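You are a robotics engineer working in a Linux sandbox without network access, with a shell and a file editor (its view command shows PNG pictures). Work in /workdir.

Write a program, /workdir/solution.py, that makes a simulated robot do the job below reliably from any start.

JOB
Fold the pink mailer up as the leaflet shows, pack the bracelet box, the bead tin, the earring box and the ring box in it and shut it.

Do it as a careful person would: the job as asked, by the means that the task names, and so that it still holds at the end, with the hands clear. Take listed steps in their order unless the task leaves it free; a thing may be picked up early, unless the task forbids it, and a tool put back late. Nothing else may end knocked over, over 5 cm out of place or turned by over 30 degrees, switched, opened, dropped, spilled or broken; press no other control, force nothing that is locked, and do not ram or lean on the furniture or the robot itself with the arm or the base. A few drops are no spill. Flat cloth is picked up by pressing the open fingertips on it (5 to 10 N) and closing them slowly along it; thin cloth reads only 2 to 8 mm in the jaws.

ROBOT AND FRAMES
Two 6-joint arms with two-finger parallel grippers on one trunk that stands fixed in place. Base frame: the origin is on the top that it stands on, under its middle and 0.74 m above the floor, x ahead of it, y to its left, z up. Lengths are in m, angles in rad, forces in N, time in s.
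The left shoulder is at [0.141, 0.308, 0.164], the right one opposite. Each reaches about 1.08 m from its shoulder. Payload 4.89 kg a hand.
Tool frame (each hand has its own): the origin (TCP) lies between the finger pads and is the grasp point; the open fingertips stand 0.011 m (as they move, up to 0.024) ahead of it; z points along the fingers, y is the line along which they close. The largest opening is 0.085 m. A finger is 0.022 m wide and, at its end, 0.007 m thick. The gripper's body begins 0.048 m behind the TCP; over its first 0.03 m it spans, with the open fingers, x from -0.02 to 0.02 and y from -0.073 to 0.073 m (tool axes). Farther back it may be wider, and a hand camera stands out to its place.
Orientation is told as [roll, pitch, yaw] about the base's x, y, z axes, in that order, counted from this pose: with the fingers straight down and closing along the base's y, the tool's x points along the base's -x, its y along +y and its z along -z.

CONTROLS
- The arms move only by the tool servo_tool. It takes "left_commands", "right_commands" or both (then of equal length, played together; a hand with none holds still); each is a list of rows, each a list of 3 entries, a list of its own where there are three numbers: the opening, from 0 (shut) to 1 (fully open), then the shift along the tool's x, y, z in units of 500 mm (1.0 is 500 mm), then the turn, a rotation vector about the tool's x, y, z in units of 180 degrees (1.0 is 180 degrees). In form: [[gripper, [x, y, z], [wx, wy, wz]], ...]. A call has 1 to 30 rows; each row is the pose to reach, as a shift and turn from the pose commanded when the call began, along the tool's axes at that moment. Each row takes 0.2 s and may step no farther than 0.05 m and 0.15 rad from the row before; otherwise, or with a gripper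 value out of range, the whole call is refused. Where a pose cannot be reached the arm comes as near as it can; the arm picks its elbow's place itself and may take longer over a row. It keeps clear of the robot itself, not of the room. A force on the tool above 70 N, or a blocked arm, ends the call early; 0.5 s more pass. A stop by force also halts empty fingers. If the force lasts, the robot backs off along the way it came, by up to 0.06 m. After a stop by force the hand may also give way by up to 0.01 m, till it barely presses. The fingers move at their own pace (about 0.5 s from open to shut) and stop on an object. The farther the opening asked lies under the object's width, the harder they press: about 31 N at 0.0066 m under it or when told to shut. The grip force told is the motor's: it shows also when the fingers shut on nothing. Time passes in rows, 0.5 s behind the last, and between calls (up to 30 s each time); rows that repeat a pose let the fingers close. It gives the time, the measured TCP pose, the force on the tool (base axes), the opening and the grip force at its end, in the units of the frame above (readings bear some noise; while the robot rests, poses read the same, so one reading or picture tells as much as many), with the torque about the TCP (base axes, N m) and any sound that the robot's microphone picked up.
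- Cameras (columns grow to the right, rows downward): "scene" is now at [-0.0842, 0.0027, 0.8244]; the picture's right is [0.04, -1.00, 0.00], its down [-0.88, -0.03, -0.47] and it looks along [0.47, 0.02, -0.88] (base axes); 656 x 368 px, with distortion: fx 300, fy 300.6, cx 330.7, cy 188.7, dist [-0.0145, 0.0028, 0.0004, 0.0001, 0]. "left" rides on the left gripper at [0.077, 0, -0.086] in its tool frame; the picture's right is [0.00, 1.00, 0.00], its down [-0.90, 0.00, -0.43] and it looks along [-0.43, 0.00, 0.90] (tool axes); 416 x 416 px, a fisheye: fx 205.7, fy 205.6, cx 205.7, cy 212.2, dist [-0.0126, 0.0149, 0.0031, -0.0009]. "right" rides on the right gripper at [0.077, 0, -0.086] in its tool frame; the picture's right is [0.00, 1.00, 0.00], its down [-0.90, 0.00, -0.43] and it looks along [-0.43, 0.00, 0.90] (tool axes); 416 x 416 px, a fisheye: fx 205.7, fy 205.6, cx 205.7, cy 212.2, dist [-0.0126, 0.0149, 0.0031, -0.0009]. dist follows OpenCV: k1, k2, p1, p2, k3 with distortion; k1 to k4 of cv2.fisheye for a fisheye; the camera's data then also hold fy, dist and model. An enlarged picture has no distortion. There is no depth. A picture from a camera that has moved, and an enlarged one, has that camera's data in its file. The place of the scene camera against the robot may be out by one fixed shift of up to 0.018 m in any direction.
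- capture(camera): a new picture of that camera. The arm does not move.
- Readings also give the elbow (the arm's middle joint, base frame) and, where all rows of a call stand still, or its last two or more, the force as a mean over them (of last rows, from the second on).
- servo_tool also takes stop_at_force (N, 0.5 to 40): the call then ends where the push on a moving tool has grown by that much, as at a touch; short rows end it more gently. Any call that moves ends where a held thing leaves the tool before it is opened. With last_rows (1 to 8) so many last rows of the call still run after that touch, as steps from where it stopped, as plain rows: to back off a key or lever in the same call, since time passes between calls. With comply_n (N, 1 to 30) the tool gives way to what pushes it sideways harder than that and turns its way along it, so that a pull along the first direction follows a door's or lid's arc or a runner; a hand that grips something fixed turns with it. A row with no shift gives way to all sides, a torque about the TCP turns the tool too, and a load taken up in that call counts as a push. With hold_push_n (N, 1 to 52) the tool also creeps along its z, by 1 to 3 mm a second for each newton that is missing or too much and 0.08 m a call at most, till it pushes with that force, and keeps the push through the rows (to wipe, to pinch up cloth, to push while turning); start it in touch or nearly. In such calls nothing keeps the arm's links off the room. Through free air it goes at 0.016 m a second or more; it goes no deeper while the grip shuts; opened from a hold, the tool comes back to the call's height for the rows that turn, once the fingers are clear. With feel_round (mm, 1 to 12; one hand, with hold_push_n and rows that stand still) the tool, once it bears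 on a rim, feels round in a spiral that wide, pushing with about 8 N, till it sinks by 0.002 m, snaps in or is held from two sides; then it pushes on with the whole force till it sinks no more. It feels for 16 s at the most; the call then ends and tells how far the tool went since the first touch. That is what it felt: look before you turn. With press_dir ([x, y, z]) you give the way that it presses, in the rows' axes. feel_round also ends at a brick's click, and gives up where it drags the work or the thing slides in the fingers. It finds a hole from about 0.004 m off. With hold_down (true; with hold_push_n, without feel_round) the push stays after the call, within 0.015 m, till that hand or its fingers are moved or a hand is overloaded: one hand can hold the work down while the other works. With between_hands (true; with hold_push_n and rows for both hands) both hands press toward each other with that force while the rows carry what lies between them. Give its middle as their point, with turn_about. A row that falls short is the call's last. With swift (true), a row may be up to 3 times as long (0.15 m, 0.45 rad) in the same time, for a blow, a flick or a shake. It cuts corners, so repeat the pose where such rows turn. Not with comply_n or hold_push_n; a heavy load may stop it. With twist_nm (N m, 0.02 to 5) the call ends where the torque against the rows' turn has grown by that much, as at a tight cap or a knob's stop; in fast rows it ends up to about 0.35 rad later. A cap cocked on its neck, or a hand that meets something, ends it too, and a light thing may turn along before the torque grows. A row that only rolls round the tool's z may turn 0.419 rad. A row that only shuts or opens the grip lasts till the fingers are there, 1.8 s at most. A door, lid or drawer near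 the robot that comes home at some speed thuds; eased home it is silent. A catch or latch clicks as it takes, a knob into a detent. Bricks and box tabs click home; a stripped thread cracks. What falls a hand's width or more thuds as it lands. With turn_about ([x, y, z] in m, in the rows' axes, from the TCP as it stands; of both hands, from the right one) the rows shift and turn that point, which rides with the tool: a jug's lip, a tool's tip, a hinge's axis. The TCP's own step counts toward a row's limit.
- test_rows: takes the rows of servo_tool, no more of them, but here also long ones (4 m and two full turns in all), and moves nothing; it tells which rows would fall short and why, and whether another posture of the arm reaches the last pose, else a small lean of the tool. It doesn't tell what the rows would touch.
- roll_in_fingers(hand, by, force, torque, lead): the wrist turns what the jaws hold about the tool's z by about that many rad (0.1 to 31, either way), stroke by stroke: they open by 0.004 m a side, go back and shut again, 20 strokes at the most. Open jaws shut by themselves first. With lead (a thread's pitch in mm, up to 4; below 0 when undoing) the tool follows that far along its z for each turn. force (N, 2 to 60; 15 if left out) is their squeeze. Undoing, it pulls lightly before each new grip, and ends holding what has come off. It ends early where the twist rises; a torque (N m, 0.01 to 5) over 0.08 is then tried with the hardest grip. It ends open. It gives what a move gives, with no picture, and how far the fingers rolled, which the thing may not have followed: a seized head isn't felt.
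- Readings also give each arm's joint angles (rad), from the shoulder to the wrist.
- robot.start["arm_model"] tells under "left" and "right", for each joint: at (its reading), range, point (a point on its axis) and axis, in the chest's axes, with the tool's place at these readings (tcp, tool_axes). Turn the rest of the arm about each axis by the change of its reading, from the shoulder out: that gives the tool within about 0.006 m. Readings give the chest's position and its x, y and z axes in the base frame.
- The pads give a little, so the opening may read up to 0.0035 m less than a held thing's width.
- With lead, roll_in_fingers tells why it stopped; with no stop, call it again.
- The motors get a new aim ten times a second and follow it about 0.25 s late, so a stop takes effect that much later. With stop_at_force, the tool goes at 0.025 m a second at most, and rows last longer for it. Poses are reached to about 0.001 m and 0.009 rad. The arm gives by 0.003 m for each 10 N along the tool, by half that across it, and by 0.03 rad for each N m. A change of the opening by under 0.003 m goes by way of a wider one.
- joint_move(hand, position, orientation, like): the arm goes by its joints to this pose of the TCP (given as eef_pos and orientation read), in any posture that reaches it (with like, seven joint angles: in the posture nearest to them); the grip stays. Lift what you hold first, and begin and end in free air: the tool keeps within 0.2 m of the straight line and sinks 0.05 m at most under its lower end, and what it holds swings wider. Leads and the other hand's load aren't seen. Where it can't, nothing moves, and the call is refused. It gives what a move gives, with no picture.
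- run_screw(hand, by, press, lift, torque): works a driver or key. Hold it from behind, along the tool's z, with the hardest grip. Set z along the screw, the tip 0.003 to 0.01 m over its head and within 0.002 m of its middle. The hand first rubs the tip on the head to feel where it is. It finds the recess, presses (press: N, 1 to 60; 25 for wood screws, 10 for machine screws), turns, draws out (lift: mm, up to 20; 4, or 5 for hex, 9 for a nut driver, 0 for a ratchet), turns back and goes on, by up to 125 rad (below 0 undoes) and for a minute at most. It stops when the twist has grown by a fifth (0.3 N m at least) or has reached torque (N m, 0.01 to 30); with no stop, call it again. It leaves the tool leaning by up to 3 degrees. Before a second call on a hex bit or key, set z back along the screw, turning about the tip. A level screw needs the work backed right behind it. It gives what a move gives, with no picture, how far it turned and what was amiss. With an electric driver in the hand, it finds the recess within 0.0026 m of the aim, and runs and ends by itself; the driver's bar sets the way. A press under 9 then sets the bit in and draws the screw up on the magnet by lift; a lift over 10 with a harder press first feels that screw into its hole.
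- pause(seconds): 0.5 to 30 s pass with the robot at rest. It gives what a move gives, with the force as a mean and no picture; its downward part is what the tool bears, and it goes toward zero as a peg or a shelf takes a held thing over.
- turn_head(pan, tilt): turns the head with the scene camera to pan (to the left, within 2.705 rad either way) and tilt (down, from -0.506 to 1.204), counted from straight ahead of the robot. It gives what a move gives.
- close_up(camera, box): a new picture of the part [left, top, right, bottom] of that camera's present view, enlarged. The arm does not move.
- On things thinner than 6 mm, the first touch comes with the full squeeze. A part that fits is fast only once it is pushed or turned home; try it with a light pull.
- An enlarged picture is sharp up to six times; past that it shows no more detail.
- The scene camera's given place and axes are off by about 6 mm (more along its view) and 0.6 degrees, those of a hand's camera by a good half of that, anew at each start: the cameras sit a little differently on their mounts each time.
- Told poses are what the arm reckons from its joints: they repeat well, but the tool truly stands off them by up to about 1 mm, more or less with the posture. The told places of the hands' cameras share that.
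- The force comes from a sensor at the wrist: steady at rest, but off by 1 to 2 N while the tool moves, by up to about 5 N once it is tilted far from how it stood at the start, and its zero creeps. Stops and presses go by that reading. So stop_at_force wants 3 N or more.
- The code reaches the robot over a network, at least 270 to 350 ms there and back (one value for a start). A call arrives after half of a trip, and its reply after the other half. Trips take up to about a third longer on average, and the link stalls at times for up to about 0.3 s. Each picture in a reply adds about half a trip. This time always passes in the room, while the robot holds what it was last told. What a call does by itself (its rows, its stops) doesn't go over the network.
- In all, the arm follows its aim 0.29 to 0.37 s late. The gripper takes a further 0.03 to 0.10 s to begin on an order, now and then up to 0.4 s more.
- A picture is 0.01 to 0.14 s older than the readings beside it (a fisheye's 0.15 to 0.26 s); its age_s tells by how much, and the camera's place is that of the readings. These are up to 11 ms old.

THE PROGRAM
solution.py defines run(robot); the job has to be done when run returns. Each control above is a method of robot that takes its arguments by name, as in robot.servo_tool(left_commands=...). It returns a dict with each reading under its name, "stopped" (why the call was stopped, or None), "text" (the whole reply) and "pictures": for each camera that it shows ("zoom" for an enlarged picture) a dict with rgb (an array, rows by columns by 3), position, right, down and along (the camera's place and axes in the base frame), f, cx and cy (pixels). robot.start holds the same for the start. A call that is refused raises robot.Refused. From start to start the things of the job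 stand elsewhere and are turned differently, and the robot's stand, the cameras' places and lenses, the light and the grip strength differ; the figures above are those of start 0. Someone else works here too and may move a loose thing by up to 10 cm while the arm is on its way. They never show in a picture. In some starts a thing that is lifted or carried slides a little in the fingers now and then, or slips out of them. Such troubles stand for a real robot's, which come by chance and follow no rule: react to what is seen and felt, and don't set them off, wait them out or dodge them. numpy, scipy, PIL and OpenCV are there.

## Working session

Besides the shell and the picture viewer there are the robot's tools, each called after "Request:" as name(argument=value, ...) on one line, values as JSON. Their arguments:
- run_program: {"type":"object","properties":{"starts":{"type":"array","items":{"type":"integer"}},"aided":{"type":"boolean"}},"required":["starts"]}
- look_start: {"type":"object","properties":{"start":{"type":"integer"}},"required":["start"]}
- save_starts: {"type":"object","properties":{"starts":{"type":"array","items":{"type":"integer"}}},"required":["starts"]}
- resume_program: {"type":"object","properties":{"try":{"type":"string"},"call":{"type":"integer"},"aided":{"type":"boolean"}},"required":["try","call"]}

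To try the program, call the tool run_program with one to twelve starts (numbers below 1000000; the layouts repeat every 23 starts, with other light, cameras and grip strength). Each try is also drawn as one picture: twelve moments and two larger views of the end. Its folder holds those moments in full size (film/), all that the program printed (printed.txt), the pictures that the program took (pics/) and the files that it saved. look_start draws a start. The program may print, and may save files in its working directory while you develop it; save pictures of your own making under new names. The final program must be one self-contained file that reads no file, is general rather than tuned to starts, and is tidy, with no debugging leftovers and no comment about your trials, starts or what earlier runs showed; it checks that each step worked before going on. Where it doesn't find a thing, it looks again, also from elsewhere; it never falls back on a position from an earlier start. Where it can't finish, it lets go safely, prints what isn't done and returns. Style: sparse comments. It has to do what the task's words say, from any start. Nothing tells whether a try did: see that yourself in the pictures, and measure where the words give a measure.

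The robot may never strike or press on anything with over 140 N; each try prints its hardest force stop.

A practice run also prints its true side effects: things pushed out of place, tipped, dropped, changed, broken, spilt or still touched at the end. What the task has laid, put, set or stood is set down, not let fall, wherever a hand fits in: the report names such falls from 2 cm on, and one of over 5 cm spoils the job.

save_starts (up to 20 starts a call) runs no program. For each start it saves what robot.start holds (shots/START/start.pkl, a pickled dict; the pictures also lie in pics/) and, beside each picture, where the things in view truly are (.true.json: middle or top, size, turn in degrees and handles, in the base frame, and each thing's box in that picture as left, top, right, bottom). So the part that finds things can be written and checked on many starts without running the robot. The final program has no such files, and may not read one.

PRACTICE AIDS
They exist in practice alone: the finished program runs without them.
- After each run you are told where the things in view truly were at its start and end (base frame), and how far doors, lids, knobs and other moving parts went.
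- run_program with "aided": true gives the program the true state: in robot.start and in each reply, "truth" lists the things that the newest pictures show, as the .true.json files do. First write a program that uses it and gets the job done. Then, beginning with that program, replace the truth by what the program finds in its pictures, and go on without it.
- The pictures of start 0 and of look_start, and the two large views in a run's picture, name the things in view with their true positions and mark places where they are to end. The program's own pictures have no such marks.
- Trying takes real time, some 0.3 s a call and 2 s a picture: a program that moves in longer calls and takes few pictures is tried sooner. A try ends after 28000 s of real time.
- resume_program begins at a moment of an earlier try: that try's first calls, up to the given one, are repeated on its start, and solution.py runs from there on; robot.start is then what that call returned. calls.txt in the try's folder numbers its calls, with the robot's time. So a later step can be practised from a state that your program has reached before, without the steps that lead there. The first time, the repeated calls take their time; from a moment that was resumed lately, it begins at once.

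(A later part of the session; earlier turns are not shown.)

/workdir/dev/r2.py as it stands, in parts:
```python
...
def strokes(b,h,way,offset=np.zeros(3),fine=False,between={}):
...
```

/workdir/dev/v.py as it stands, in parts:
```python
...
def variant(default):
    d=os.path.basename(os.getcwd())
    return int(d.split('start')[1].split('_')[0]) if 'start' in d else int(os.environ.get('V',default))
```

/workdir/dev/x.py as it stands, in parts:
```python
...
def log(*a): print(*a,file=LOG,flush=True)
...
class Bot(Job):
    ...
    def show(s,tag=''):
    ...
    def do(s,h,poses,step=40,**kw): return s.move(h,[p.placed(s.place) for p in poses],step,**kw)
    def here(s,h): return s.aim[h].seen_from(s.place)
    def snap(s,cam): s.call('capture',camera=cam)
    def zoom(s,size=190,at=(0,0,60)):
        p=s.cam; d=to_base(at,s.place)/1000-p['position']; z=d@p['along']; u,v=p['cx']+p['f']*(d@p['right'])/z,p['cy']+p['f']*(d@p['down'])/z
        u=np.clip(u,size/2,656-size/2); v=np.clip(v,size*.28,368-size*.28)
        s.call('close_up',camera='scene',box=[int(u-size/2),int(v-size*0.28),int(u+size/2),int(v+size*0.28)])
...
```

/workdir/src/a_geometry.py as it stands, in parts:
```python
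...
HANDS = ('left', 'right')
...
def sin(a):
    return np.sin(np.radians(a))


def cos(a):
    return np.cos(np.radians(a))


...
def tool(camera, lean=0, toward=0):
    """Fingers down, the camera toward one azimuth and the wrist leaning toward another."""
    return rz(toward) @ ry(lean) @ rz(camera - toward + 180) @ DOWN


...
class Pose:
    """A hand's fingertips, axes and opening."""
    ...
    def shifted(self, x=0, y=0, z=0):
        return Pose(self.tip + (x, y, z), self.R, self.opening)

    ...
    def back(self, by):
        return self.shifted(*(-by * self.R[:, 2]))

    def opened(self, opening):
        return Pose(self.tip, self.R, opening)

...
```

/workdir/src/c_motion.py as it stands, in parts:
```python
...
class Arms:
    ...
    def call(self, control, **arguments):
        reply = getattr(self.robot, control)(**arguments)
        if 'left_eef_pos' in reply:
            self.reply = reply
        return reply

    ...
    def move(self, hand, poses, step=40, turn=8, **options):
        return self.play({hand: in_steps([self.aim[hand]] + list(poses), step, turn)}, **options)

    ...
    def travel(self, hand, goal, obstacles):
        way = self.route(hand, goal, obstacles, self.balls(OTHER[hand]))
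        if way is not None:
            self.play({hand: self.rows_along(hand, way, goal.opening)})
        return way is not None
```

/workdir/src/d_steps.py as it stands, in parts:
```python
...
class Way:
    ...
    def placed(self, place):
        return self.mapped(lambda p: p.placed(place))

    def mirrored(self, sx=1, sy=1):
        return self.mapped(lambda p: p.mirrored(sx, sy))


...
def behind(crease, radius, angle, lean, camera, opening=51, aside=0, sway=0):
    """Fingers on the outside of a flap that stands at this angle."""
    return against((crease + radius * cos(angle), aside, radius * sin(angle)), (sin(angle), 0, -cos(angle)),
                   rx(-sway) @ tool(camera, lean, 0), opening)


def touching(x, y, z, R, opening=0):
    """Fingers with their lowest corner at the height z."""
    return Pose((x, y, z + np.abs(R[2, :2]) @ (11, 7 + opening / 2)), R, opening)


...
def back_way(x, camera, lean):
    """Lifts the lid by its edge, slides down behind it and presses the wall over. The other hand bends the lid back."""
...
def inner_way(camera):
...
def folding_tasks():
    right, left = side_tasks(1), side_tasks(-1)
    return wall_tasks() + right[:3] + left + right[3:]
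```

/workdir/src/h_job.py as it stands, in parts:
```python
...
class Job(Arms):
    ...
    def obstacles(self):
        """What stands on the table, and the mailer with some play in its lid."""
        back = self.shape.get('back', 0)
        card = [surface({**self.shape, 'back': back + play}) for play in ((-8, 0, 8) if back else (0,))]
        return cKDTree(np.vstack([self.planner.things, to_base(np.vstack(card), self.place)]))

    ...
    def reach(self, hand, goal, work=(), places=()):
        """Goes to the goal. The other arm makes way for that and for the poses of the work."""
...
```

```bash
cd /workdir && cat src/d_steps.py src/e_plan.py
```

```text
# What the hands do, in the mailer's frame. A flap's strokes are written with x pointing outward.

class Stroke:
    """Poses that are played in rows of the given length. The kind tells what is done besides.
    During: the part of the task's shapes that the card goes through meanwhile."""

    def __init__(self, step, poses, kind=None, during=(0, None)):
        self.step, self.poses, self.kind, self.during = step, poses, kind, during


class Way:
    """The strokes of one hand."""

    def __init__(self, *strokes):
        self.strokes = strokes
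        self.poses = [p for stroke in strokes for p in stroke.poses]

    def mapped(self, change):
        return Way(*[Stroke(s.step, [change(p) for p in s.poses], s.kind, s.during) for s in self.strokes])

    def placed(self, place):
        return self.mapped(lambda p: p.placed(place))

    def mirrored(self, sx=1, sy=1):
        return self.mapped(lambda p: p.mirrored(sx, sy))


def face(x, z, lean, camera, opening=51, roll=0, yaw=0):
    """Fingers with their narrow sides toward the card, placed by the lower edge of those sides."""
    R = ry(lean) @ rz(yaw) @ rx(roll)
    return Pose(np.array([x, 0, z]) + 11 * R[:, 0], R @ tool(camera), opening)


def against(point, normal, R, opening=0):
    """Fingers that touch a plane at this point, with the edge or corner that gets there first."""
    side = np.clip(8 * np.asarray(normal) @ R[:, :2], -1, 1)
    return Pose(point + R[:, :2] @ (side * (11, 7 + opening / 2)), R, opening)


def behind(crease, radius, angle, lean, camera, opening=51, aside=0, sway=0):
    """Fingers on the outside of a flap that stands at this angle."""
    return against((crease + radius * cos(angle), aside, radius * sin(angle)), (sin(angle), 0, -cos(angle)),
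                   rx(-sway) @ tool(camera, lean, 0), opening)


def touching(x, y, z, R, opening=0):
    """Fingers with their lowest corner at the height z."""
    return Pose((x, y, z + np.abs(R[2, :2]) @ (11, 7 + opening / 2)), R, opening)


def catch(crease, length, camera, slack):
    """One finger lifts the flap's edge by friction, the other gets under it, and both follow it up."""
    x = crease + length

    def walk(dx, roll, yaw):
        return face(x + dx + 30 * sin(abs(yaw)), 30 * sin(roll), 0, camera, 51, roll, yaw)

    rise = []
    for height, lean in ((10, 3), (16, 9), (24, 15), (34, 21), (46, 25), (0.5 * length + 12, 25), (0.7 * length + 4, 25)):
        angle = np.degrees(np.arcsin(min(height, 0.7 * length + 4) / length))
        radius = length - 1.2 - slack * (angle / 45) ** 1.3
        rise.append(face(crease + radius * cos(angle) + 1.57 - 6 * sin(lean), radius * sin(angle) - 6 * cos(lean),
                         lean, camera, yaw=-3))
    lift = 2 * [walk(-1.2, 0, 3)] + [walk(-1.3, 3, 3)] + 2 * [walk(-1.5, 6, 3)] + [walk(-1.4, 6, 0)] + 2 * [walk(-1.5, 6, -3)]
    return [Stroke(40, [walk(-14, 0, 3).at(60), walk(-14, 0, 3).at(5)], None, (0, 1)),
            Stroke(10, lift + rise[:5], 'edge', (0, 2)), Stroke(14, rise[5:], None, (1, 4))]


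FRONT_OVER, BACK_OVER = 148, 149


def front_way(x, camera):
    swing = [behind(56, 48, a, 25, camera) for a in (62, 90, 118, 134, FRONT_OVER)]
    return Way(*catch(56, 61.7, camera, 0), Stroke(10, swing, 'set'),
               Stroke(25, [face(50, 56, 25, camera), face(72, 100, 25, camera)])).placed((x, 0, -90))


def back_way(x, camera, lean):
    """Lifts the lid by its edge, slides down behind it and presses the wall over. The other hand bends the lid back."""
    def at(*poses):
        return [behind(56, r, a, lean, camera) for r, a in poses]

    swing = [behind(56, r, a, 25, camera) for r, a in ((214, 58), (212, 72), (212, 86), (208, 102))]
    return Way(*catch(56, 228.6, camera, 6), Stroke(20, swing[:2], None, (3, 6)), Stroke(25, swing[2:], None, (5, 7)),
               Stroke(20, at((150, 102), (48, 104)), None, (6, 7)), Stroke(10, at((48, 126), (46, BACK_OVER)), 'set', (6, 9)),
               Stroke(20, at((50, 100), (85, 38), (140, 26)), None, (9, 10))).placed((x, 0, 90))


def ear_way(camera, first, last, end):
    """For the right back ear. The hand leans one way at first, to pass the wing, and another at last."""
    a, b = (Pose((0, 0, 0), tool(camera, *lean)) for lean in (first, last))

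    def tip(x, y, u=0):
        return a.toward(b, u).shifted(x, y, 15)

    return Way(Stroke(30, [tip(160, 88).back(60), tip(160, 88), tip(126, 86)]),
               Stroke(12, [tip(119, 55), tip(104, 25, 0.4), tip(78, 17, 0.8), tip(54, end, 1)], 'set'),
               Stroke(20, [tip(70, 26, 1).back(25), tip(70, 26, 1).back(90)]))


def outer_way(camera):
    return Way(*catch(85.8, 129.9, camera, 14), Stroke(14, [behind(85.8, 108, a, 25, camera) for a in (60, 76, 92)]),
               Stroke(25, [behind(85.8, r, a, 25, camera) for r, a in ((110, 72), (150, 66))]))


def jaw(x, z, opening, lean, camera):
    """Jaws across the side wall, placed by the inner finger's tip."""
    return Pose(np.array([x, 0, z]) + opening / 2 * ry(lean) @ X, tool(camera, lean, 0), opening)


def inner_way(camera):
    shut = Pose((83.3, 0, 30), tool(camera))
    return Way(Stroke(25, [jaw(x, z, 50, 25, camera) for x, z in ((238, 105), (212, 62), (165, 58))]),
               Stroke(15, [jaw(x, z, 50, 25, camera) for x, z in ((120, 80), (95, 92))]),
               Stroke(10, [jaw(72, 92, 50, 25, camera), jaw(50, 72, 42, 25, camera)]),
               Stroke(8, [jaw(52, 50, 36, 15, camera)]), Stroke(6, [jaw(62, 35, 25, 5, camera)]),
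               Stroke(6, [jaw(79, 30, 8, 0, camera)] + 3 * [shut]),
               Stroke(25, [shut.opened(25), shut.opened(25).at(100)]))


def shove_way(camera, lean, by):
    """Pushes the flat mailer to its left, at the back ear, which is in line with its weight."""
    def tip(x, z):
        return touching(x, 63, z, tool(camera, lean, 90))

    return Way(Stroke(40, [tip(115, 5).back(70), tip(115, 5)]),
               Stroke(8, [tip(152, 0), tip(142 - by, 0)], 'table'), Stroke(30, [tip(146 - by, 1), tip(146 - by, 5).back(70)]))


class Press:
    """The other hand holds the base down."""

    def __init__(self, x, y, camera, lean, toward, side=1):
        self.pose = touching(x, y, 0, tool(camera, lean, toward)).mirrored(side)
        self.poses = [self.pose, self.pose.back(95)]


class Brace:
    """The other hand stands on two ears and draws them together, which sets both walls upright."""

    def __init__(self, camera, lean, side):
        R = tool(camera, lean, 0)
        self.wide, self.pose = Pose((85, 0, 61.5), R, 85).mirrored(side), Pose((85, 0, 56), R, 44).mirrored(side)
        self.poses = [self.pose, self.wide.back(55)]


class Pinch:
    """A hand has the front wall between its fingers."""

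    def __init__(self, x, camera, lean):
        self.x, self.R = x, tool(camera, lean, 0)
        self.poses = [self.at(90), self.at(78).opened(34).back(70)]

    def at(self, wall):
        return Pose((self.x, -56 - 28 * cos(wall), 0.9 + 28 * sin(wall)), rx(90 - wall) @ self.R)


GRIPS = [Pinch(x, camera, lean) for camera in (0, 180) for x, lean in ((0, 0), (45, 22), (-45, -22))]


class Task:
    """A piece of work: the ways to do it, the other hand's holds, the shapes that the card takes and is left in."""

    def __init__(self, name, ways, holds, shapes, after):
        self.name, self.ways, self.holds, self.shapes, self.after = name, ways, holds, shapes, after


def wall_tasks():
    behind_front = [Press(0, 34, *a) for a in ((90, 22, 90), (90, 6, 90), (30, 25, 60), (150, 25, 120), (-90, 26, 90))]
    before_back = [Press(0, y, -90, lean, toward) for y, lean, toward in ((-11, 20, -90), (-8, 24, -60), (-8, 24, -120))]
    fronts = [front_way(x, camera).mirrored(s) for x in (0, 44, -44) for camera in (0, 180) for s in (1, -1)]
    backs = [back_way(x, camera, lean).mirrored(s) for x in (0, 25, -25) for camera, lean in ((0, 34), (180, 44)) for s in (1, -1)]
    lids = [{'back': a} for a in (12, 28, 45, 62, 82, 104)] + [{'back': a, 'lid': 100 - a} for a in (126, 150)]
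    return [Task('front wall', fronts, behind_front, [{'front': a} for a in (12, 28, 45, 90, 140)], {'front': 88}),
            Task('back wall', backs, before_back, lids + [{'back': 88, 'lid': -32}], {'back': 80, 'lid': -32})]


def side_tasks(s):
    side = 'right ' if s > 0 else 'left '
    aside = [Pinch(-45 * s, camera, -22 * s) for camera in (0, 180)] + [Pinch(-30 * s, camera, 0) for camera in (0, 180)]
    aside += [Press(-25, -3, 180, 15, 180, s), Press(-15, 0, -135, 20, -150, s)]
    backs = [ear_way(*a, 28).mirrored(s) for a in ((-45, (38, 0), (25, -50)), (-90, (48, 0), (18, -40)))]
    fronts = [ear_way(camera, (lean, 0), (lean, 0), 23).mirrored(s, -1) for lean in (18, 32) for camera in (90, -90)]
    rolls = [inner_way(camera).mirrored(s) for camera in (-90,)]
    rolled = {(part, s): 90 for part in ('outer', 'top', 'inner', 'front ear', 'back ear')}
    return [Task(side + 'back ear', backs, aside, [{('back ear', s): -20}], {('back ear', s): 87}),
            Task(side + 'front ear', fronts, aside, [{('front ear', s): -20}], {('front ear', s): 87}),
            Task(side + 'outer wall', [outer_way(camera).mirrored(s) for camera in (0, 180)], aside,
                 [{('outer', s): a} for a in (15, 40, 65, 90)], {('outer', s): 48}),
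            Task(side + 'inner wall', rolls, [Brace(0, lean, -s) for lean in (0, 12)] if s < 0 else aside,
                 [{('outer', s): 90}], {**rolled, 'front': 90, 'back': 90})]


def folding_tasks():
    right, left = side_tasks(1), side_tasks(-1)
    return wall_tasks() + right[:3] + left + right[3:]


# Where the mailer has to lie for a piece of work, and how it gets there.

FIXED_BALLS = np.vstack([POST_BALLS[:18], *PEDESTAL.values()])
FIXED_RADII = np.concatenate([POST_RADII[:18], PEDESTAL_RADII, PEDESTAL_RADII])
PARKS = {hand: [Pose((x, -y, z), tool(camera)).mirrored(1, s) for x, y, z, camera in (
    (380, 420, 330, 180), (300, 560, 330, 180), (460, 300, 380, 180), (450, 150, 420, 180), (260, 750, 330, 150))]
    for hand, s in zip(HANDS, (-1, 1))}


def spread(points, places):
    return (rz(places[:, 2])[:, None] @ points[..., None])[..., 0] + (places * (1, 1, 0))[:, None]


def rim(shapes):
    points = np.vstack([line(a, b, 30)[:-1] for shape in shapes for outline in outlines(shape).values()
                        for a, b in zip(outline, np.roll(outline, -1, 0))])
    outward = np.argsort(-np.hypot(points[:, 0], points[:, 1]))
    return points[outward[np.unique(np.round(points[outward] / 22 + (0, 0, 0.35)), axis=0, return_index=True)[1]]]


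def thinned(poses):
    kept = poses[:1]
    for pose in poses[1:-1]:
        if max(np.linalg.norm(pose.tip - kept[-1].tip), np.abs(pose.R - kept[-1].R).max() * 350) > 30:
            kept.append(pose)
    return kept + poses[1:][-1:]


class Planner:
    def __init__(self, things, table):
        """things: points on what stands on the table. table: its sides, as rows of (nx, ny, offset) with n inward."""
        self.things, self.tree, self.table = things, cKDTree(things), table

    def inside_table(self, points):
        return (points[..., :2] @ self.table[:, :2].T - self.table[:, 2]).min((-1, -2))

    def card_room(self, shapes, places, sliding=False):
        points = rim(shapes)
        points = points[sliding | (points[:, 2] > 8) | (np.abs(points[:, :2]).max(1) < 60)]
        room = self.inside_table(spread(np.array(rectangle(-70, 70, -56, 56)) @ np.eye(3)[:2], places))
        raised = points[:, 2] > 8
        for part in np.array_split(np.arange(len(places)), len(places) // 400 + 1):
            part = part[room[part] > -20]
            P = spread(points, places[part])
            room[part] = np.minimum(room[part], room_to(self.tree, P, 6))
            if raised.any():
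                room[part] = np.minimum(room[part], gaps(P[:, raised], np.zeros(raised.sum()), FIXED_BALLS, FIXED_RADII))
        return room

    def arm_room(self, hand, poses, places, card):
        """For each place, the arm's least room at these poses, its joint angles and its balls."""
        R = rz(places[:, 2])[:, None] @ np.array([p.R for p in poses])
        q = inverse(hand, spread(np.array([p.tcp for p in poses]), places).reshape(-1, 3), R.reshape(-1, 3, 3))
        B = balls(hand, q, np.tile([p.opening for p in poses], len(places)))
        room = np.minimum(own_room(hand, q, B), room_to(self.tree, B[:, OUTBOARD:], RADII[OUTBOARD:]) - 3)
        q, B = q.reshape(len(places), -1, 6), B.reshape(len(places), len(poses), -1, 3)
        room = room.reshape(len(places), -1).min(1)
        ok = room > -20
        local = (B[ok, :, :LINKS] - (places[ok] * (1, 1, 0))[:, None, None]) @ rz(places[ok, 2])[:, None]
        room[ok] = np.minimum(room[ok], room_to(card, local, RADII[:LINKS]).min(1) - 6)
        return room, q, B

    def rate(self, task, shape, places, hands=HANDS):
        """For each place, the best room for the task and the (hand, way, hold) that gives it."""
        shapes = [shape] + [{**shape, **s} for s in task.shapes]
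        card = functools.cache(lambda *during: cKDTree(rim(shapes[slice(*during)])))
        limit = np.minimum(self.card_room(shapes, places), 25)
        best, choice = np.full(len(places), -20.), [None] * len(places)
        for hand in hands:
            todo = np.flatnonzero(limit > best)
            if not len(todo):
                break
            holding = [self.arm_room(OTHER[hand], hold.poses, places[todo], card(0, None)) for hold in task.holds]
            cap = np.minimum(limit[todo], np.max([h[0] for h in holding], 0))
            for way in task.ways:
                room, B = cap.copy(), []
                if way.strokes[1].kind == 'edge':
                    room = np.minimum(room, self.inside_table(spread(way.poses[0].tip[None], places[todo])) + 30)
                i = np.flatnonzero(room > best[todo] + 2)
                roll = np.zeros((len(i), 0))
                for stroke in sorted(way.strokes, key=lambda s: len(s.poses)):
                    if len(i):
                        found = self.arm_room(hand, thinned(stroke.poses), places[todo[i]], card(*stroke.during))
                        room[i] = np.minimum(room[i], found[0])
                        roll = np.column_stack([roll, found[1][..., 5]])
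                        keep = (room[i] > best[todo[i]] + 2) & (np.ptp(roll, axis=1) < 200)
                        i, roll, B = i[keep], roll[keep], [b[keep] for b in B + [found[2]]]
                for hold, (held, _, H) in zip(task.holds, holding) if len(i) else ():
                    both = np.minimum(room[i], held[i])
                    for part in B:
                        k = np.flatnonzero(both > best[todo[i]] + 2)
                        both[k] = np.minimum(both[k], room_between(part[k], H[i[k], :1]).min(1))
                    for k in np.flatnonzero(both > best[todo[i]] + 2):
                        best[todo[i[k]]], choice[todo[i[k]]] = both[k], (hand, way, hold)
        return best, choice

    def carries(self, shape, place):
        """Places that the mailer can be slid to: the places, their costs, and a function that gives (hand, grip, path)."""
        size = np.array([29, 29, 37])
        index = np.stack(np.meshgrid(*map(np.arange, size), indexing='ij'), -1).reshape(-1, 3)
        places = place + (index - size // 2) * (20, 20, 10)
        home = len(places) // 2
        room = np.full(len(places), -999.)
        near = (np.hypot(*(places - place)[:, :2].T) < 285) & (np.hypot(places[:, 0], places[:, 1]) > 100) & (places[:, 0] > -20)
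        room[near] = self.card_room([shape], places[near], True)
        room[home] = max(room[home], -20)
        free = np.flatnonzero(room >= min(3, room[home] - 1))
        pairs = cKDTree(index[free]).query_pairs(1.01, np.inf, output_type='ndarray')
        length = np.linalg.norm((places[free[pairs[:, 0]]] - places[free[pairs[:, 1]]]) * (1, 1, 2), axis=1)
        start, found, card = np.searchsorted(free, home), [], cKDTree(rim([shape]))
        for hand in HANDS:
            idle = balls(OTHER[hand], joints(OTHER[hand], PARKS[OTHER[hand]][-1:]), 0)
            for grip in GRIPS:
                pose = grip.at(shape['front'])
                arm, _, B = self.arm_room(hand, [pose.opened(34).back(70), pose.opened(34)], place[None], card)
                if arm[0] < 0 or room_between(B[0], idle).min() < 6:
                    continue
                arm, q, B = self.arm_room(hand, [pose.opened(34)], places[free], card)
                arm = np.fmin(arm, room_between(B[:, 0], idle) - 6)
                tight = np.minimum(arm, np.maximum(room[free], 0) + 3)
                a, b = pairs.T
                ok = (np.minimum(arm[a], arm[b]) >= min(3, arm[start])) & (np.abs(q[a, 0, 5] - q[b, 0, 5]) < 90)
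                weight = length * (1 + 2 * np.clip(1 - np.minimum(tight[a], tight[b]) / 20, 0, 1))
                graph = sparse.coo_matrix((weight[ok], (a[ok], b[ok])), (len(free), len(free)))
                found.append((hand, grip, *sparse.csgraph.dijkstra(graph, False, start, True)))
        if not found:
            raise Failed('no hand can take the mailer')
        cost = np.array([f[2] for f in found])

        def carry(i):
            hand, grip, _, before = found[cost[:, i].argmin()]
            path = [i]
            while path[-1] != start:
                path.append(before[path[-1]])
            return hand, grip, places[free[path[::-1]]]

        return places[free], cost.min(0), carry

    def new_place(self, tasks, shape, place):
        """The carry to a near place that suits the first task and as many of the next ones as it can."""
        places, cost, carry = self.carries(shape, place)
        order = np.argsort(cost)[:np.isfinite(cost).sum()]
        good, room = order[:0], np.full(len(places), 25.)
        for part in np.array_split(order, len(order) // 400 + 1):
            room[part] = self.rate(tasks[0], shape, places[part])[0]
            good = np.append(good, part[room[part] > 1])
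            if (room[good] > 8).sum() > 150:
                break
        if not len(good):
            raise Failed('found no place for the ' + tasks[0].name)
        count = np.zeros(len(places))
        left = good
        for done, task in zip(tasks, tasks[1:]):
            shape = {**shape, **done.after}
            left = left[self.rate(task, shape, places[left])[0] > 5]
            count[left] += 1
            if not len(left):
                break
        return carry(good[np.argmax(25 * np.minimum(room[good], 14) + 90 * count[good] - 0.5 * cost[good])])

    def shove(self, task, place):
        """The hand and the way that push the flat mailer to where the task has most room, or None."""
        steps = np.array([s * by for by in range(12, 80, 8) for s in (1, -1)])
        places = np.array([(*to_base((-by, 0, 0), place)[:2], place[2]) for by in steps])
        lying = self.card_room([{}], np.vstack([places, place]), True)
        room = np.minimum(self.rate(task, {}, places)[0], np.where(lying[:-1] > min(0, lying[-1] - 3), 25, -20))
        card = cKDTree(rim([{}]))
        for i in np.argsort(0.02 * np.abs(steps) - np.minimum(room, 12))[:(room > 0).sum()]:
            ways = [shove_way(camera, lean, abs(steps[i])).mirrored(np.sign(steps[i])) for camera in (90, -90) for lean in (20, 35)]
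            rooms = {(hand, way): self.arm_room(hand, way.poses, place[None], card)[0][0] for hand in HANDS for way in ways}
            if max(rooms.values()) > 0:
                return *max(rooms, key=rooms.get), places[i]
        return None
```

```bash
cd /workdir && cat src/h_job.py dev/x.py dev/r1.py dev/mk.sh dev/v.py dev/py
```

```text
# The job.

CARD = 1.7
SETTING_TIME = 9


class Job(Arms):
    def __init__(self, robot):
        super().__init__(robot)
        self.shape, self.place, self.planner = {}, None, None

    def obstacles(self):
        """What stands on the table, and the mailer with some play in its lid."""
        back = self.shape.get('back', 0)
        card = [surface({**self.shape, 'back': back + play}) for play in ((-8, 0, 8) if back else (0,))]
        return cKDTree(np.vstack([self.planner.things, to_base(np.vstack(card), self.place)]))

    def park(self, hand, needed=None, places=()):
        """Goes to a pose that is clear of the other arm's needed balls and of the mailer at these places."""
        card = cKDTree(spread(rim([self.shape]), np.array([self.place, *places])).reshape(-1, 3))

        def room(pose):
            B = balls(hand, joints(hand, [pose]), pose.opening)
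            return min(room_to(card, B)[0], 30 if needed is None else room_between(needed, B).min(), 30)

        if needed is not None and room(self.aim[hand]) > 12:
            return True
        goals = [goal.opened(self.aim[hand].opening) for goal in PARKS[hand]]
        goals.sort(key=room, reverse=True)
        return any(self.travel(hand, goal, self.obstacles()) for goal in goals if room(goal) >= min(8, room(goals[0])))

    def reach(self, hand, goal, work=(), places=()):
        """Goes to the goal. The other arm makes way for that and for the poses of the work."""
        poses = [goal, *work]
        needed = balls(hand, joints(hand, poses), np.array([p.opening for p in poses]))
        if self.park(OTHER[hand], needed, places) and self.travel(hand, goal, self.obstacles()):
            return
        self.park_both()
        if not (self.park(OTHER[hand], needed, places) and self.travel(hand, goal, self.obstacles())):
            raise Failed('no free way for the %s arm' % hand)

    def park_both(self):
        for hand in 2 * HANDS:
            home = PARKS[hand][0]
            if np.linalg.norm(self.aim[hand].tip - home.tip) > 5:
                self.travel(hand, home.opened(self.aim[hand].opening), self.obstacles())

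    def hold_down(self, hand, hold):
        pose = hold.pose.placed(self.place)
        free = self.force(hand)
        self.move(hand, [pose.back(7)])
        for z in (4, 5.5, 7):
            self.move(hand, 2 * [pose.shifted(z=-z)], 10)
            if (self.force(hand) - free)[2] > 11:
                return
        raise Failed('the %s hand finds nothing to hold down' % hand)

    def brace(self, hand, hold):
        self.move(hand, [hold.wide.placed(self.place).shifted(z=6)], 25)
        self.move(hand, [hold.wide.placed(self.place)] + 2 * [hold.pose.placed(self.place)], 3)

    def take_wall(self, hand, grip):
        pose = grip.at(self.shape['front']).placed(self.place)
        self.move(hand, [pose.opened(34)], 25)
        self.move(hand, 3 * [pose], 10)
        if not 0.5 < self.pose(hand).opening < 5:
            raise Failed('the %s hand missed the front wall' % hand)

    def let_go(self, hand, hold):
        if isinstance(hold, Press):
            pose = hold.pose.placed(self.place)
            self.move(hand, [pose.back(5), pose.back(95)])
        elif isinstance(hold, Brace):
            self.move(hand, [self.aim[hand].back(8), self.aim[hand].back(60)])
        else:
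            pose = self.aim[hand].opened(30)
            self.move(hand, [pose, pose, pose.back(70)], 30)

    def feel_table(self, hand):
        """Presses on the flat card under the fingers. Returns how much higher the table is than the arm reckons."""
        level = touching(*self.aim[hand].tip[:2], 0, self.aim[hand].R, self.aim[hand].opening)
        self.move(hand, 2 * [level.shifted(z=-1)], 10)
        return self.pose(hand).tip[2] - level.tip[2] - CARD + 0.2

    def feel_edge(self, hand, touch):
        """How far a flat flap's edge lies from where the pose touch expects it."""
        out = (touch.tip - self.aim[hand].tip) * (1, 1, 0)
        out /= np.linalg.norm(out)
        z = self.feel_table(hand) + 0.3
        for start in (4, 10):
            outside = touch.shifted(*((1.2 + start) * out))
            self.move(hand, [self.aim[hand].at(6), outside.at(6), outside.at(z), outside.at(z)], 20)
            if self.pose(hand).tip[2] < z + 0.9:
                break
        free = self.force(hand)
        for d in np.arange(start - 1, -8, -1):
            self.move(hand, [touch.shifted(*((1.2 + d) * out)).at(z)])
            push = (self.force(hand) - free) @ out
            if push > 1.4:
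                return (d + push / 4) * out + z * Z
        raise Failed('felt no edge')

    def follow(self, hand, way):
        """Plays the strokes. Returns what was heard and told."""
        offset, text = np.zeros(3), ''
        for stroke in way.strokes:
            if stroke.kind == 'edge':
                offset = self.feel_edge(hand, stroke.poses[0])
            elif stroke.kind == 'table':
                offset = (self.feel_table(hand) + 0.1) * Z
                self.move(hand, [self.aim[hand].shifted(z=7), stroke.poses[0].shifted(z=6)], 20)
            text += self.move(hand, [p.shifted(*offset) for p in stroke.poses], stroke.step)
            if stroke.kind == 'set':
                self.call('pause', seconds=SETTING_TIME)
        return text

    def perform(self, hand, way, hold):
        helper, way = OTHER[hand], way.placed(self.place)
        held, above = (p.placed(self.place) for p in hold.poses)
        self.reach(helper, above, [held])
        if not self.travel(hand, way.poses[0], self.obstacles()):
            self.reach(hand, way.poses[0])
            self.reach(helper, above)
        if isinstance(hold, Press):
            self.hold_down(helper, hold)
        elif isinstance(hold, Brace):
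            self.brace(helper, hold)
        else:
            self.take_wall(helper, hold)
        text = self.follow(hand, way)
        self.let_go(helper, hold)
        return text

    def carry(self, hand, grip, path):
        """Slides the mailer along the path by its front wall."""
        along = [grip.at(self.shape['front']).placed(place) for place in path]
        self.reach(hand, along[0].opened(34).back(70), along, path)
        self.take_wall(hand, grip)
        self.move(hand, [p.shifted(z=3) for p in along] + along[-1:], 30, 6)
        self.place = path[-1]
        self.let_go(hand, grip)

    def make_room(self, tasks):
        if self.shape:
            return self.carry(*self.planner.new_place(tasks, self.shape, self.place))
        shove = self.planner.shove(tasks[0], self.place)
        if shove:
            hand, way = shove[0], shove[1].placed(self.place)
            self.reach(hand, way.poses[0], way.poses)
            self.follow(hand, way)
            self.place = shove[2]

    def fold(self, tasks):
        task = tasks[0]
        room, choice = self.planner.rate(task, self.shape, self.place[None])
        if room[0] < 2:
            self.make_room(tasks)
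            self.locate()
            room, choice = self.planner.rate(task, self.shape, self.place[None])
        if choice[0] is None:
            raise Failed('no room for the ' + task.name)
        self.perform(*choice[0])
        self.shape.update(task.after)
        self.locate()

# ---- practice harness
import time, pickle, sys, traceback
LOG=open('log.txt','w')
def log(*a): print(*a,file=LOG,flush=True)
np.set_printoptions(precision=1,suppress=True,linewidth=200)
RESUME=None
NAMES={'front wall':'front','back wall':'back','lid':'lid','tuck flap':'tuck'}
for _n,_s in (('right',1),('left',-1)):
    for _a,_b in (('front ear','front ear'),('back ear','back ear'),('lid wing','wing'),('outer wall','outer'),('wall top','top'),('inner wall','inner')): NAMES[_n+' '+_a]=(_b,_s)
def _pack(v):
    if isinstance(v,Pose): return ('POSE',v.tip,v.R,v.opening)
    if isinstance(v,Planner): return ('PLANNER',v.things.astype(np.float16),v.table)
    if isinstance(v,dict): return {k:_pack(x) for k,x in v.items() if k not in('pictures','truth')}
    return v
def _unpack(v):
    if isinstance(v,tuple) and v and isinstance(v[0],str) and v[0]=='POSE': return Pose(*v[1:])
    if isinstance(v,tuple) and v and isinstance(v[0],str) and v[0]=='PLANNER': return Planner(v[1].astype(float),v[2])
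    if isinstance(v,dict): return {k:_unpack(x) for k,x in v.items()}
    return v
class Bot(Job):
    hook=None; QUIET=('travel',)
    def __init__(s,robot):
        s.n=0; s.T={}; s.angles={}; s.said={}; s.seen={}; s.step=0
        if RESUME: s.__dict__.update(_unpack(pickle.loads(RESUME))); s.robot=robot; s.random=np.random.default_rng(0); s.note(robot.start)
        else: Job.__init__(s,robot); s.note(robot.start)
        s.t0=time.time(); s.states={}; s.texts=[]; s.moved=HANDS
    def call(s,c,**kw):
        r=Arms.call(s,c,**kw); s.n+=1; s.note(r); s.texts.append(r['text']); return r
    def note(s,r):
        s.seen={t['name']:t for t in r.get('truth',[])}; s.T.update(s.seen)
        for n,t in s.seen.items():
            if 'now' in t and n[12:] in NAMES: s.angles[NAMES[n[12:]]]=t['now']
    def true(s): m=s.T['pink mailer']; return np.array([m['centre'][0]*1000,m['centre'][1]*1000,m['yaw']])
    def play(s,paths,**kw):
        f=sys._getframe(1)
        while f.f_code.co_name in('move','play'): f=f.f_back
        s.moved=list(paths)
        try: return Job.play(s,paths,**kw)
        finally: s.show(f.f_code.co_name)
    def keep(s):
        s.states[s.n]=_pack({k:v for k,v in s.__dict__.items() if k not in('robot','states','texts','hook','random','t0')}); pickle.dump(s.states,open('states.pkl','wb'))
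    def show(s,tag=''):
        ab=lambda n:''.join(w[0] for w in n.split()[2:]); place=s.place if s.place is not None else np.zeros(3); off=''
        if 'pink mailer' in s.T: m=s.T['pink mailer']; off='[%.0f %.0f %.0f %.0f]%s'%(*to_local(np.array(m['centre'])*1000,place),wrap(s.true()[2]-place[2]),m.get('tilt') or '')
        ch={n:t['now'] for n,t in sorted(s.seen.items()) if 'now' in t and abs(t['now']-s.said.get(n,0))>1.5}; s.said.update(ch)
        odd=[l for l in dict.fromkeys('\n'.join(s.texts).split('\n')) if l and not l.startswith(('clock','left_','right_','chest','head','left joints','right joints','stops so'))]; s.texts=[]
        log(s.n,tag,'t%.0f/%.0f'%(s.reply['clock'],time.time()-s.t0),off,' '.join('%s=%.0f'%(ab(n),v) for n,v in ch.items()),
            '|',*['%s%s F%s w%.0f'%(h[0],np.round(s.pose(h).seen_from(place).tip,1),np.round(s.force(h)@rz(place[2]),1),s.pose(h).opening) for h in s.moved])
        for l in odd: log('    >',l[:190])
        s.keep()
        if s.hook: s.hook(tag)
    def do(s,h,poses,step=40,**kw): return s.move(h,[p.placed(s.place) for p in poses],step,**kw)
    def here(s,h): return s.aim[h].seen_from(s.place)
    def snap(s,cam): s.call('capture',camera=cam)
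    def zoom(s,size=190,at=(0,0,60)):
        p=s.cam; d=to_base(at,s.place)/1000-p['position']; z=d@p['along']; u,v=p['cx']+p['f']*(d@p['right'])/z,p['cy']+p['f']*(d@p['down'])/z
        u=np.clip(u,size/2,656-size/2); v=np.clip(v,size*.28,368-size*.28)
        s.call('close_up',camera='scene',box=[int(u-size/2),int(v-size*0.28),int(u+size/2),int(v+size*0.28)])
class Aided(Bot):
    def survey(s):
        s.cam={k:np.array(v) for k,v in s.robot.start['pictures']['scene'].items() if k!='rgb'}; 
        if 'mailer leaflet' not in s.T and not hasattr(s.robot,'solids'):
            head=s.reply['head pan, tilt']; s.call('turn_head',pan=-2.3,tilt=1.1); s.snap('scene'); s.call('turn_head',pan=head[0],tilt=head[1]); log([(n,t.get('centre'),t.get('yaw'),t.get('size')) for n,t in s.T.items() if 'leaflet' in n or 'shirt' in n])
        s.place,s.planner=world(s.T)
    def locate(s): s.place=s.true(); log('   place',s.place); s.keep()
def run(robot,hook=None):
    b=BOT(robot); b.hook=hook
    try: script(b)
    except Failed as e: log('FAILED',e)
    except Exception: log(traceback.format_exc())
BOT=Aided
def script(b):
    if not RESUME: b.survey()
    tasks=folding_tasks()
    while b.step<len(tasks):
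        log('==',tasks[b.step].name); b.fold(tasks[b.step:]); b.step+=1; b.keep()
    b.park_both(); b.zoom(150)
cd /workdir; python3 -c "
import sys; sys.path.insert(0,'dev'); from lrun import source
import pickle,glob
s=source(*'$1'.split(','))
if '$2':
    st=pickle.load(open(glob.glob('runs/$2*/states.pkl')[0],'rb'))[int('$3')]; s=s.replace('RESUME=None','RESUME=%r'%pickle.dumps(st))
open('solution.py','w').write(s)"
import os
def variant(default):
    d=os.path.basename(os.getcwd())
    return int(d.split('start')[1].split('_')[0]) if 'start' in d else int(os.environ.get('V',default))
#!/bin/bash
cd ${AT:-/workdir}; PYTHONPATH=$PYTHONPATH:/workdir/dev OMP_NUM_THREADS=1 OPENBLAS_NUM_THREADS=1 exec python3 "$@"
```

```bash
cd /workdir && ls runs/026* && grep -v -E "feel_edge|travel|feel_table|take_wall" runs/026_start14/log.txt | cut -c1-260 | tail -30; echo; grep -v -E "feel_edge|travel|feel_table|take_wall" runs/026_start12/log.txt | cut -c1-260
```

```text
runs/026_start12:
calls.txt
film
film.png
log.txt
pics
printed.txt
solution.py
states.pkl

runs/026_start14:
calls.txt
film
film.png
log.txt
pics
printed.txt
solution.py
states.pkl
== front wall
4 hold_down t13/15 [0 0 1 0]  | r[-2.  36.8 12. ] F[-0.8  1.2 -0.4] w0
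5 hold_down t15/18 [0 0 1 0]  | r[-0.4 34.6  5.6] F[-5.4  3.3 12.5] w0
6 follow t16/20 [0 0 1 0]  | l[   0.8 -116.3    4.9] F[-0.1 -0.4  0.3] w51
14 follow t30/43 [1 1 1 0] fw=48 | l[  -0.  -105.7   35.7] F[-1.1 -1.8 -1.8] w52
15 follow t31/45 [1 1 1 0]  | l[  -0.1 -104.8   36.6] F[-0.  -2.7 -1. ] w51
16 follow t34/51 [1 1 1 0] fw=145 lfe=-12 rfe=-12 | l[  0.4 -27.2  23.2] F[ 0.6 -7.5  2.9] w52
18 follow t46/69 [1 1 1 0] fw=87 lfe=-7 rfe=-7 | l[  0.4 -82.5  95.7] F[ 0.4 -0.4 -1.1] w51
19 let_go t48/71 [1 1 1 0]  | r[-20.5  68.4  91.9] F[-1.1  0.7 -1. ] w0
   place [ 221. -120.   57.]
== back wall
24 carry t93/156 [50 33 1 -90]  | l[-5.9 32.6 29.1] F[-0.2 -1.3  0.4] w2
25 let_go t95/161 [0 0 1 0]  | l[ -0.2 -59.1  98.8] F[-0.   0.2 -0.5] w30
   place [221. -60. -33.]
30 hold_down t112/178 [0 0 1 0]  | r[  0.4 -13.5  10.2] F[-0.6 -1.  -0.8] w0
31 hold_down t114/182 [0 1 1 0]  | r[  0.  -11.8   5.1] F[-1.6 -6.2 15.8] w0
32 follow t115/184 [0 1 1 0]  | l[ -0.5 283.4   4.9] F[ 0.2 -0.3 -0.2] w50
40 follow t128/207 [0 1 1 0] bw=5 l=8 tf=4 | l[  0.8 287.6  36.2] F[ 0.6  2.3 -1.1] w51
41 follow t131/215 [0 1 1 0] bw=36 l=13 | l[  0.6 219.5 148.6] F[ 0.3  0.1 -2. ] w50
42 follow t134/218 [0 1 1 0] bw=63 l=12 | l[ -0.2 132.2 197.3] F[ 0.3  0.5 -1.7] w51
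43 follow t136/222 [0 1 1 0] bw=95 l=10 | l[ -0.1  22.8 199.2] F[ 0.3  0.9 -0.7] w51
44 follow t139/229 [0 1 1 0] bw=106 l=0 | l[-0.8 54.1 40.7] F[1.1 0.6 0.1] w51
45 follow t141/233 [0 -6 1 0] bw=138 lbe=-3 l=-46 rbe=-3 | l[ 1.1 20.3 31.1] F[0.4 0.3 2.1] w51
    > stopped in row 5 (right hand): the force on the tool passed its limit at 70 N (the readings are from after the stop); the commanded pose is now the measured one
FAILED a move fell short: stopped in row 5 (right hand): the force on the tool passed its limit at 70 N (the readings are from after the stop); the commanded pose is now the measured one

== front wall
4 hold_down t12/14 [0 0 1 0]  | r[ 1.1 36.  12.2] F[ 0.1 -1.1  1.4] w0
5 hold_down t13/15 [0 0 1 0]  | r[ 0.6 35.2  5.5] F[-1.   4.5 15.7] w0
6 follow t15/19 [-0 -1 1 0]  | l[   0.9 -116.     4.6] F[ 0.3 -0.   1. ] w51
13 follow t27/40 [-0 -1 1 0] fw=48 | l[   0.  -105.9   35. ] F[-0.9 -1.8 -0.6] w51
14 follow t28/43 [-0 -1 1 0]  | l[   0.1 -104.6   36.1] F[-1.5 -2.9 -0.1] w51
15 follow t32/48 [-0 -1 1 0] fw=146 lfe=-14 rfe=-14 | l[  0.8 -27.5  22.8] F[-0.1 -7.1  4.6] w52
17 follow t43/64 [-0 -1 1 0] fw=88 lfe=-10 rfe=-10 | l[  0.8 -82.1  94.9] F[-0.5  0.1  0.5] w51
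18 let_go t45/66 [-0 -1 1 0]  | r[19.8 68.8 91.6] F[-0.1 -0.9  0.8] w0
   place [ 248. -132.   93.]
== back wall
25 carry t99/157 [41 19 1 -130]  | r[-31.6  20.1  29.5] F[-0.4  0.6 -0.5] w2
26 let_go t101/160 [-1 -1 1 0]  | r[ 71.3 -59.2  93.8] F[-1.  -0.7 -0.9] w30
   place [227. -92. -37.]
29 hold_down t111/171 [0 0 1 0]  | r[ -1.1 -10.5  11.8] F[-0.4 -0.6  1.5] w0
30 hold_down t112/174 [1 1 1 0]  | r[-0.4 -8.8  5.7] F[-1.7 -4.7 14.4] w0
31 follow t114/177 [1 1 1 0]  | l[ -1.5 283.6   4.6] F[-0.5 -0.1  0.1] w51
39 follow t127/198 [1 1 1 0] bw=6 l=8 tf=4 | l[ -0.8 287.   35.1] F[ 0.5  0.5 -1. ] w51
40 follow t130/205 [1 1 1 0] bw=35 l=14 | l[ -0.8 219.7 148. ] F[ 0.6  0.9 -1.6] w51
41 follow t132/209 [1 1 1 0] bw=63 l=12 | l[ -1.1 131.7 196.5] F[ 1.7  0.4 -2. ] w51
42 follow t135/213 [1 1 1 0] bw=95 l=10 | l[ -1.2  22.8 198.5] F[ 1.3  0.8 -0.7] w51
43 follow t137/219 [1 1 1 0] bw=106 l=1 | l[-0.7 53.8 40.8] F[ 1.   0.6 -0.5] w51
44 follow t139/223 [1 -6 1 0] bw=144 lbe=-12 l=-57 rbe=-12 | l[-0.9 15.1 27. ] F[1.6 7.6 3.3] w52
46 follow t152/241 [1 -6 1 0] bw=78 lbe=-0 l=-29 rbe=-0 tf=0 | l[ -1.2 190.8  54.7] F[ 1.3 -0.4  0. ] w51
47 let_go t154/243 [1 -6 1 0]  | r[-19.1 -42.   92.2] F[-0.5 -0.1  0.3] w0
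   place [224. -97. -37.]
== right back ear
56 follow t195/295 [0 0 1 0]  | r[126.3  85.8  15.1] F[-0.5 -0.  -0.7] w0
57 follow t198/305 [0 0 1 0] bw=76 rbe=147 | r[54.3 27.9 15.1] F[-0.4 -1.6 -0.2] w0
59 follow t210/330 [0 0 1 0] bw=70 rbe=87 | r[94.  -3.6 96.6] F[-1.1 -0.8 -0.8] w0
60 let_go t213/332 [0 0 1 0]  | l[-31.5 -58.9  98.6] F[-0.9 -0.4 -0.3] w30
   place [224. -97. -37.]
== right front ear
66 follow t234/352 [0 0 1 0]  | l[124.4 -85.9  14.2] F[-0.6 -1.   1.7] w0
67 follow t237/358 [0 0 1 0] rfe=148 | l[ 53.  -22.9  14.4] F[0.3 0.1 1. ] w0
69 follow t249/381 [0 0 1 0] rfe=88 | l[116.1 -25.9  90.5] F[-0.8 -0.4  2. ] w0
70 let_go t252/386 [0 0 1 0]  | r[-30.  -59.5  98.9] F[ 0.   0.3 -0.4] w30
   place [224. -97. -37.]
== right outer wall
78 follow t277/419 [0 0 1 0]  | l[212.6   0.7   4.3] F[-0.6 -0.6  0.8] w51
86 follow t290/455 [0 0 1 0] riw=10 row=13 rwt=11 | l[208.7  -0.4  32.7] F[ 0.4 -0.3  0.7] w51
87 follow t292/461 [0 0 1 0] row=39 | l[170.6  -0.1  72.4] F[ 0.9 -0.3  1.6] w51
88 follow t295/467 [0 0 1 0] riw=6 row=88 rwt=6 | l[ 90.5   0.5 102.4] F[ 0.3 -0.4  1.2] w51
89 follow t296/471 [0 0 1 0] riw=1 row=41 rwt=1 | l[154.9   0.2 131.6] F[-0.9 -0.4  1.5] w51
90 let_go t299/474 [0 0 1 0]  | r[-71.  -60.   93.4] F[0.7 0.8 0. ] w30
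   place [224. -97. -37.]
== left back ear
97 carry t335/537 [72 4 1 -40]  | l[ 34.3 -38.9  28.4] F[-0.5 -0.5  0.9] w2
98 let_go t337/543 [0 0 1 0]  | l[ -0.7 -59.8  98.2] F[-0.6  0.  -0.2] w30
   place [ 284. -137.  -77.]
104 follow t355/575 [0 0 1 0]  | l[-127.    85.6   14.4] F[ 0.8  0.5 -1.9] w0
105 follow t359/588 [0 0 1 0] bw=76 lbe=147 | l[-55.1  27.5  14.7] F[-0.9 -0.6 -1.1] w0
107 follow t371/626 [0 0 1 0] bw=70 lbe=87 | l[-96.   -3.8  95.8] F[ 0.2 -0.6 -1.5] w0
108 let_go t373/630 [0 0 1 0]  | r[ 30.9 -59.5  98.8] F[-0.2 -0.1 -0.4] w30
   place [ 284. -137.  -77.]
== left front ear
113 follow t386/655 [0 0 1 0]  | l[-127.4  -86.4   14.6] F[ 0.1 -0.  -1.3] w0
114 follow t389/664 [0 0 1 0] lfe=147 | l[-55.2 -23.3  14.2] F[-0.3  0.1 -0.5] w0
116 follow t401/702 [0 0 1 0] lfe=88 | l[-98.9 -27.   99.7] F[ 0.4 -0.3 -1.8] w0
117 let_go t404/706 [0 0 1 0]  | r[ 30.2 -59.7  98.9] F[ 0.2  0.1 -0.3] w30
   place [ 284. -137.  -77.]
== left outer wall
122 follow t414/723 [0 0 1 0]  | l[-214.9   -0.2    4.7] F[ 0.2 -0.   0.4] w52
131 follow t428/766 [0 0 1 0] liw=10 low=13 lwt=10 | l[-210.4   -1.    33.6] F[-1.3  0.3 -2.1] w52
132 follow t431/772 [0 0 1 0] low=39 | l[-172.6   -1.5   73.4] F[ 0.1  0.7 -1.7] w52
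133 follow t433/781 [0 0 1 0] lbe=89 lfe=89 liw=6 low=88 lwt=6 | l[-91.9  -0.3 102.8] F[-0.3  1.1 -1.5] w52
134 follow t435/786 [0 0 1 0] lfe=88 liw=1 low=40 lwt=1 | l[-156.    -0.6  131.5] F[ 1.4  0.1 -1.9] w52
135 let_go t437/790 [0 0 1 0] lbe=87 | r[ 30.3 -59.4  99.4] F[ 0.1 -0.  -0.4] w30
   place [ 284. -137.  -77.]
== left inner wall
138 brace t444/798 [0 0 1 0]  | r[85.   0.3 67.7] F[ 0.1 -0.2  0. ] w85
139 brace t448/809 [-0 7 1 0] bw=78 fw=92 | r[84.9 -0.4 58.6] F[ 0.5 -2.1  8.6] w45
140 follow t450/813 [-0 7 1 0] low=49 | l[-188.6   -0.2   47.6] F[ 0.3 -0.1 -0.9] w51
141 follow t453/819 [-0 7 1 0] lbe=89 lfe=89 liw=3 low=87 lwt=4 | l[-118.8   -0.5   81.1] F[ 0.3 -0.1 -1.1] w50
142 follow t455/825 [-0 7 1 0] lbe=96 liw=13 low=90 lwt=64 | l[-70.5  -0.5  63.1] F[-0.1  0.2  0.1] w42
143 follow t457/828 [-0 7 1 0] lfe=91 liw=58 lwt=58 | l[-70.2   0.   45.6] F[0.6 0.8 1.9] w37
145 follow t460/837 [-0 8 1 0] lbe=92 lfe=90 liw=95 lwt=50 rfe=90 | l[-74.1   0.7  35.2] F[ 0.9 -0.2  0.8] w25 r[85.2  0.1 58.8] F[ 1.3 -0.7  8.8] w45
    > stopped in row 3 (left hand): the held thing left the tool; the commanded pose is now the measured one
145 follow t460/837 [-0 8 1 0]  | l[-74.1   0.7  35.2] F[ 0.9 -0.2  0.8] w25 r[85.2  0.1 58.8] F[ 1.3 -0.7  8.8] w45
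146 follow t463/843 [2 8 1 0] lbe=90 liw=124 lwt=56 rfe=93 | l[-82.4   0.4  32.9] F[ 3.5 -0.8  5.5] w6
147 follow t466/851 [1 8 1 0] liw=94 low=88 lwt=47 | l[-83.8   0.2 100.8] F[ 0.  -0.8  0.2] w25
148 let_go t467/854 [1 8 1 0] lbe=87 lfe=88 liw=68 low=51 lwt=32 rfe=88 | r[ 85.2  -1.2 115.4] F[-0.2  0.  -0.6] w44
   place [ 292. -136.  -77.]
== right inner wall
FAILED the left hand missed the front wall
```

View /workdir/runs/026_start14/film/11_141s.png

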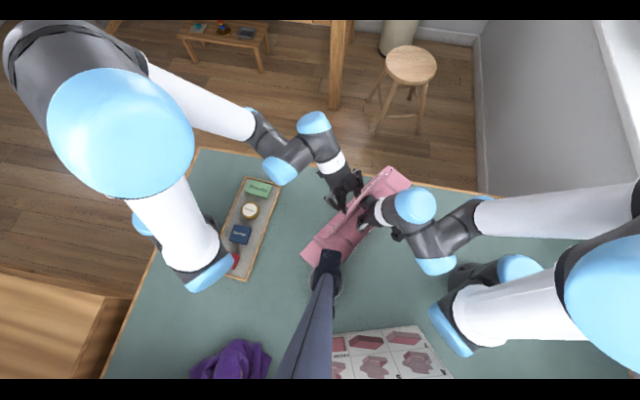

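```bash
cd /workdir && cat > dev/e1.py <<'EOF'
def script(b):
    V=variant(12)
    if V==14:
        # back wall overfold, slowly, helper in hold_down mode
        b.show('start')
        way=back_way(0,0,34)
        t=folding_tasks()[1]
        me=b.here('left'); log('me',me.tip,me.R, 'helper',b.here('right').tip,b.here('right').R)
        r=b.call('servo_tool',right_commands=3*[[0,[0,0,0],[0,0,0]]],hold_push_n=25,hold_down=True); b.moved=HANDS; b.show('push')
        R=me.R
        def at(r,a):
            p=behind(56,r,a,34,0).placed((0,0,90)); return Pose(p.tip,R,51) if abs(p.R[:,2]@R[:,2])>0.99 else behind(56,r,a,44,180).placed((0,0,90))
        for r,a in ((48,115),(48,126),(48,134),(47,141),(46,147),(46,152),(46,156)):
            b.do('left',[at(r,a)],4); b.moved=HANDS; b.show('a%d'%a)
        b.call('pause',seconds=9)
        b.do('left',[at(50,100),at(85,38),at(140,26)],20)
        b.moved=HANDS; b.show('end'); b.zoom(150)
    else:
        ear=lambda th,d=20,h=58.6:np.array([83.5,56+h*cos(th)-d*sin(th),0.9+h*sin(th)+d*cos(th)])
        R=tool(0,12,-45)
        fin=lambda th,dz:touching(*(ear(th)+(0,0,dz)),R)
        way=inner_way(-90).mirrored(-1).placed(b.place)
        b.reach('right',fin(70,0).back(50).placed(b.place))
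        b.travel('left',way.poses[0],b.obstacles())
        b.do('right',[fin(70,4)],25)
        b.do('right',[fin(70,-1)],3)
        for th,dz in ((77,-1.5),(84,-2),(90,-3),(92,-4)): b.do('right',[fin(th,dz)],3)
        for s in way.strokes[:-1]: b.move('left',s.poses,s.step)
        b.snap('left')
        for dz in (2,2,2,2):
            b.move('left',2*[b.aim['left'].shifted(z=-dz)],2)
        p=b.aim['left'].opened(25)
        b.move('left',[p,p,p.at(100)],25)
        b.do('right',[b.here('right').back(60)],20)
        b.snap('left'); b.zoom(150)
EOF
dev/mk.sh v.py,e1.py 026_start14 44
```

```text
(no output)
```

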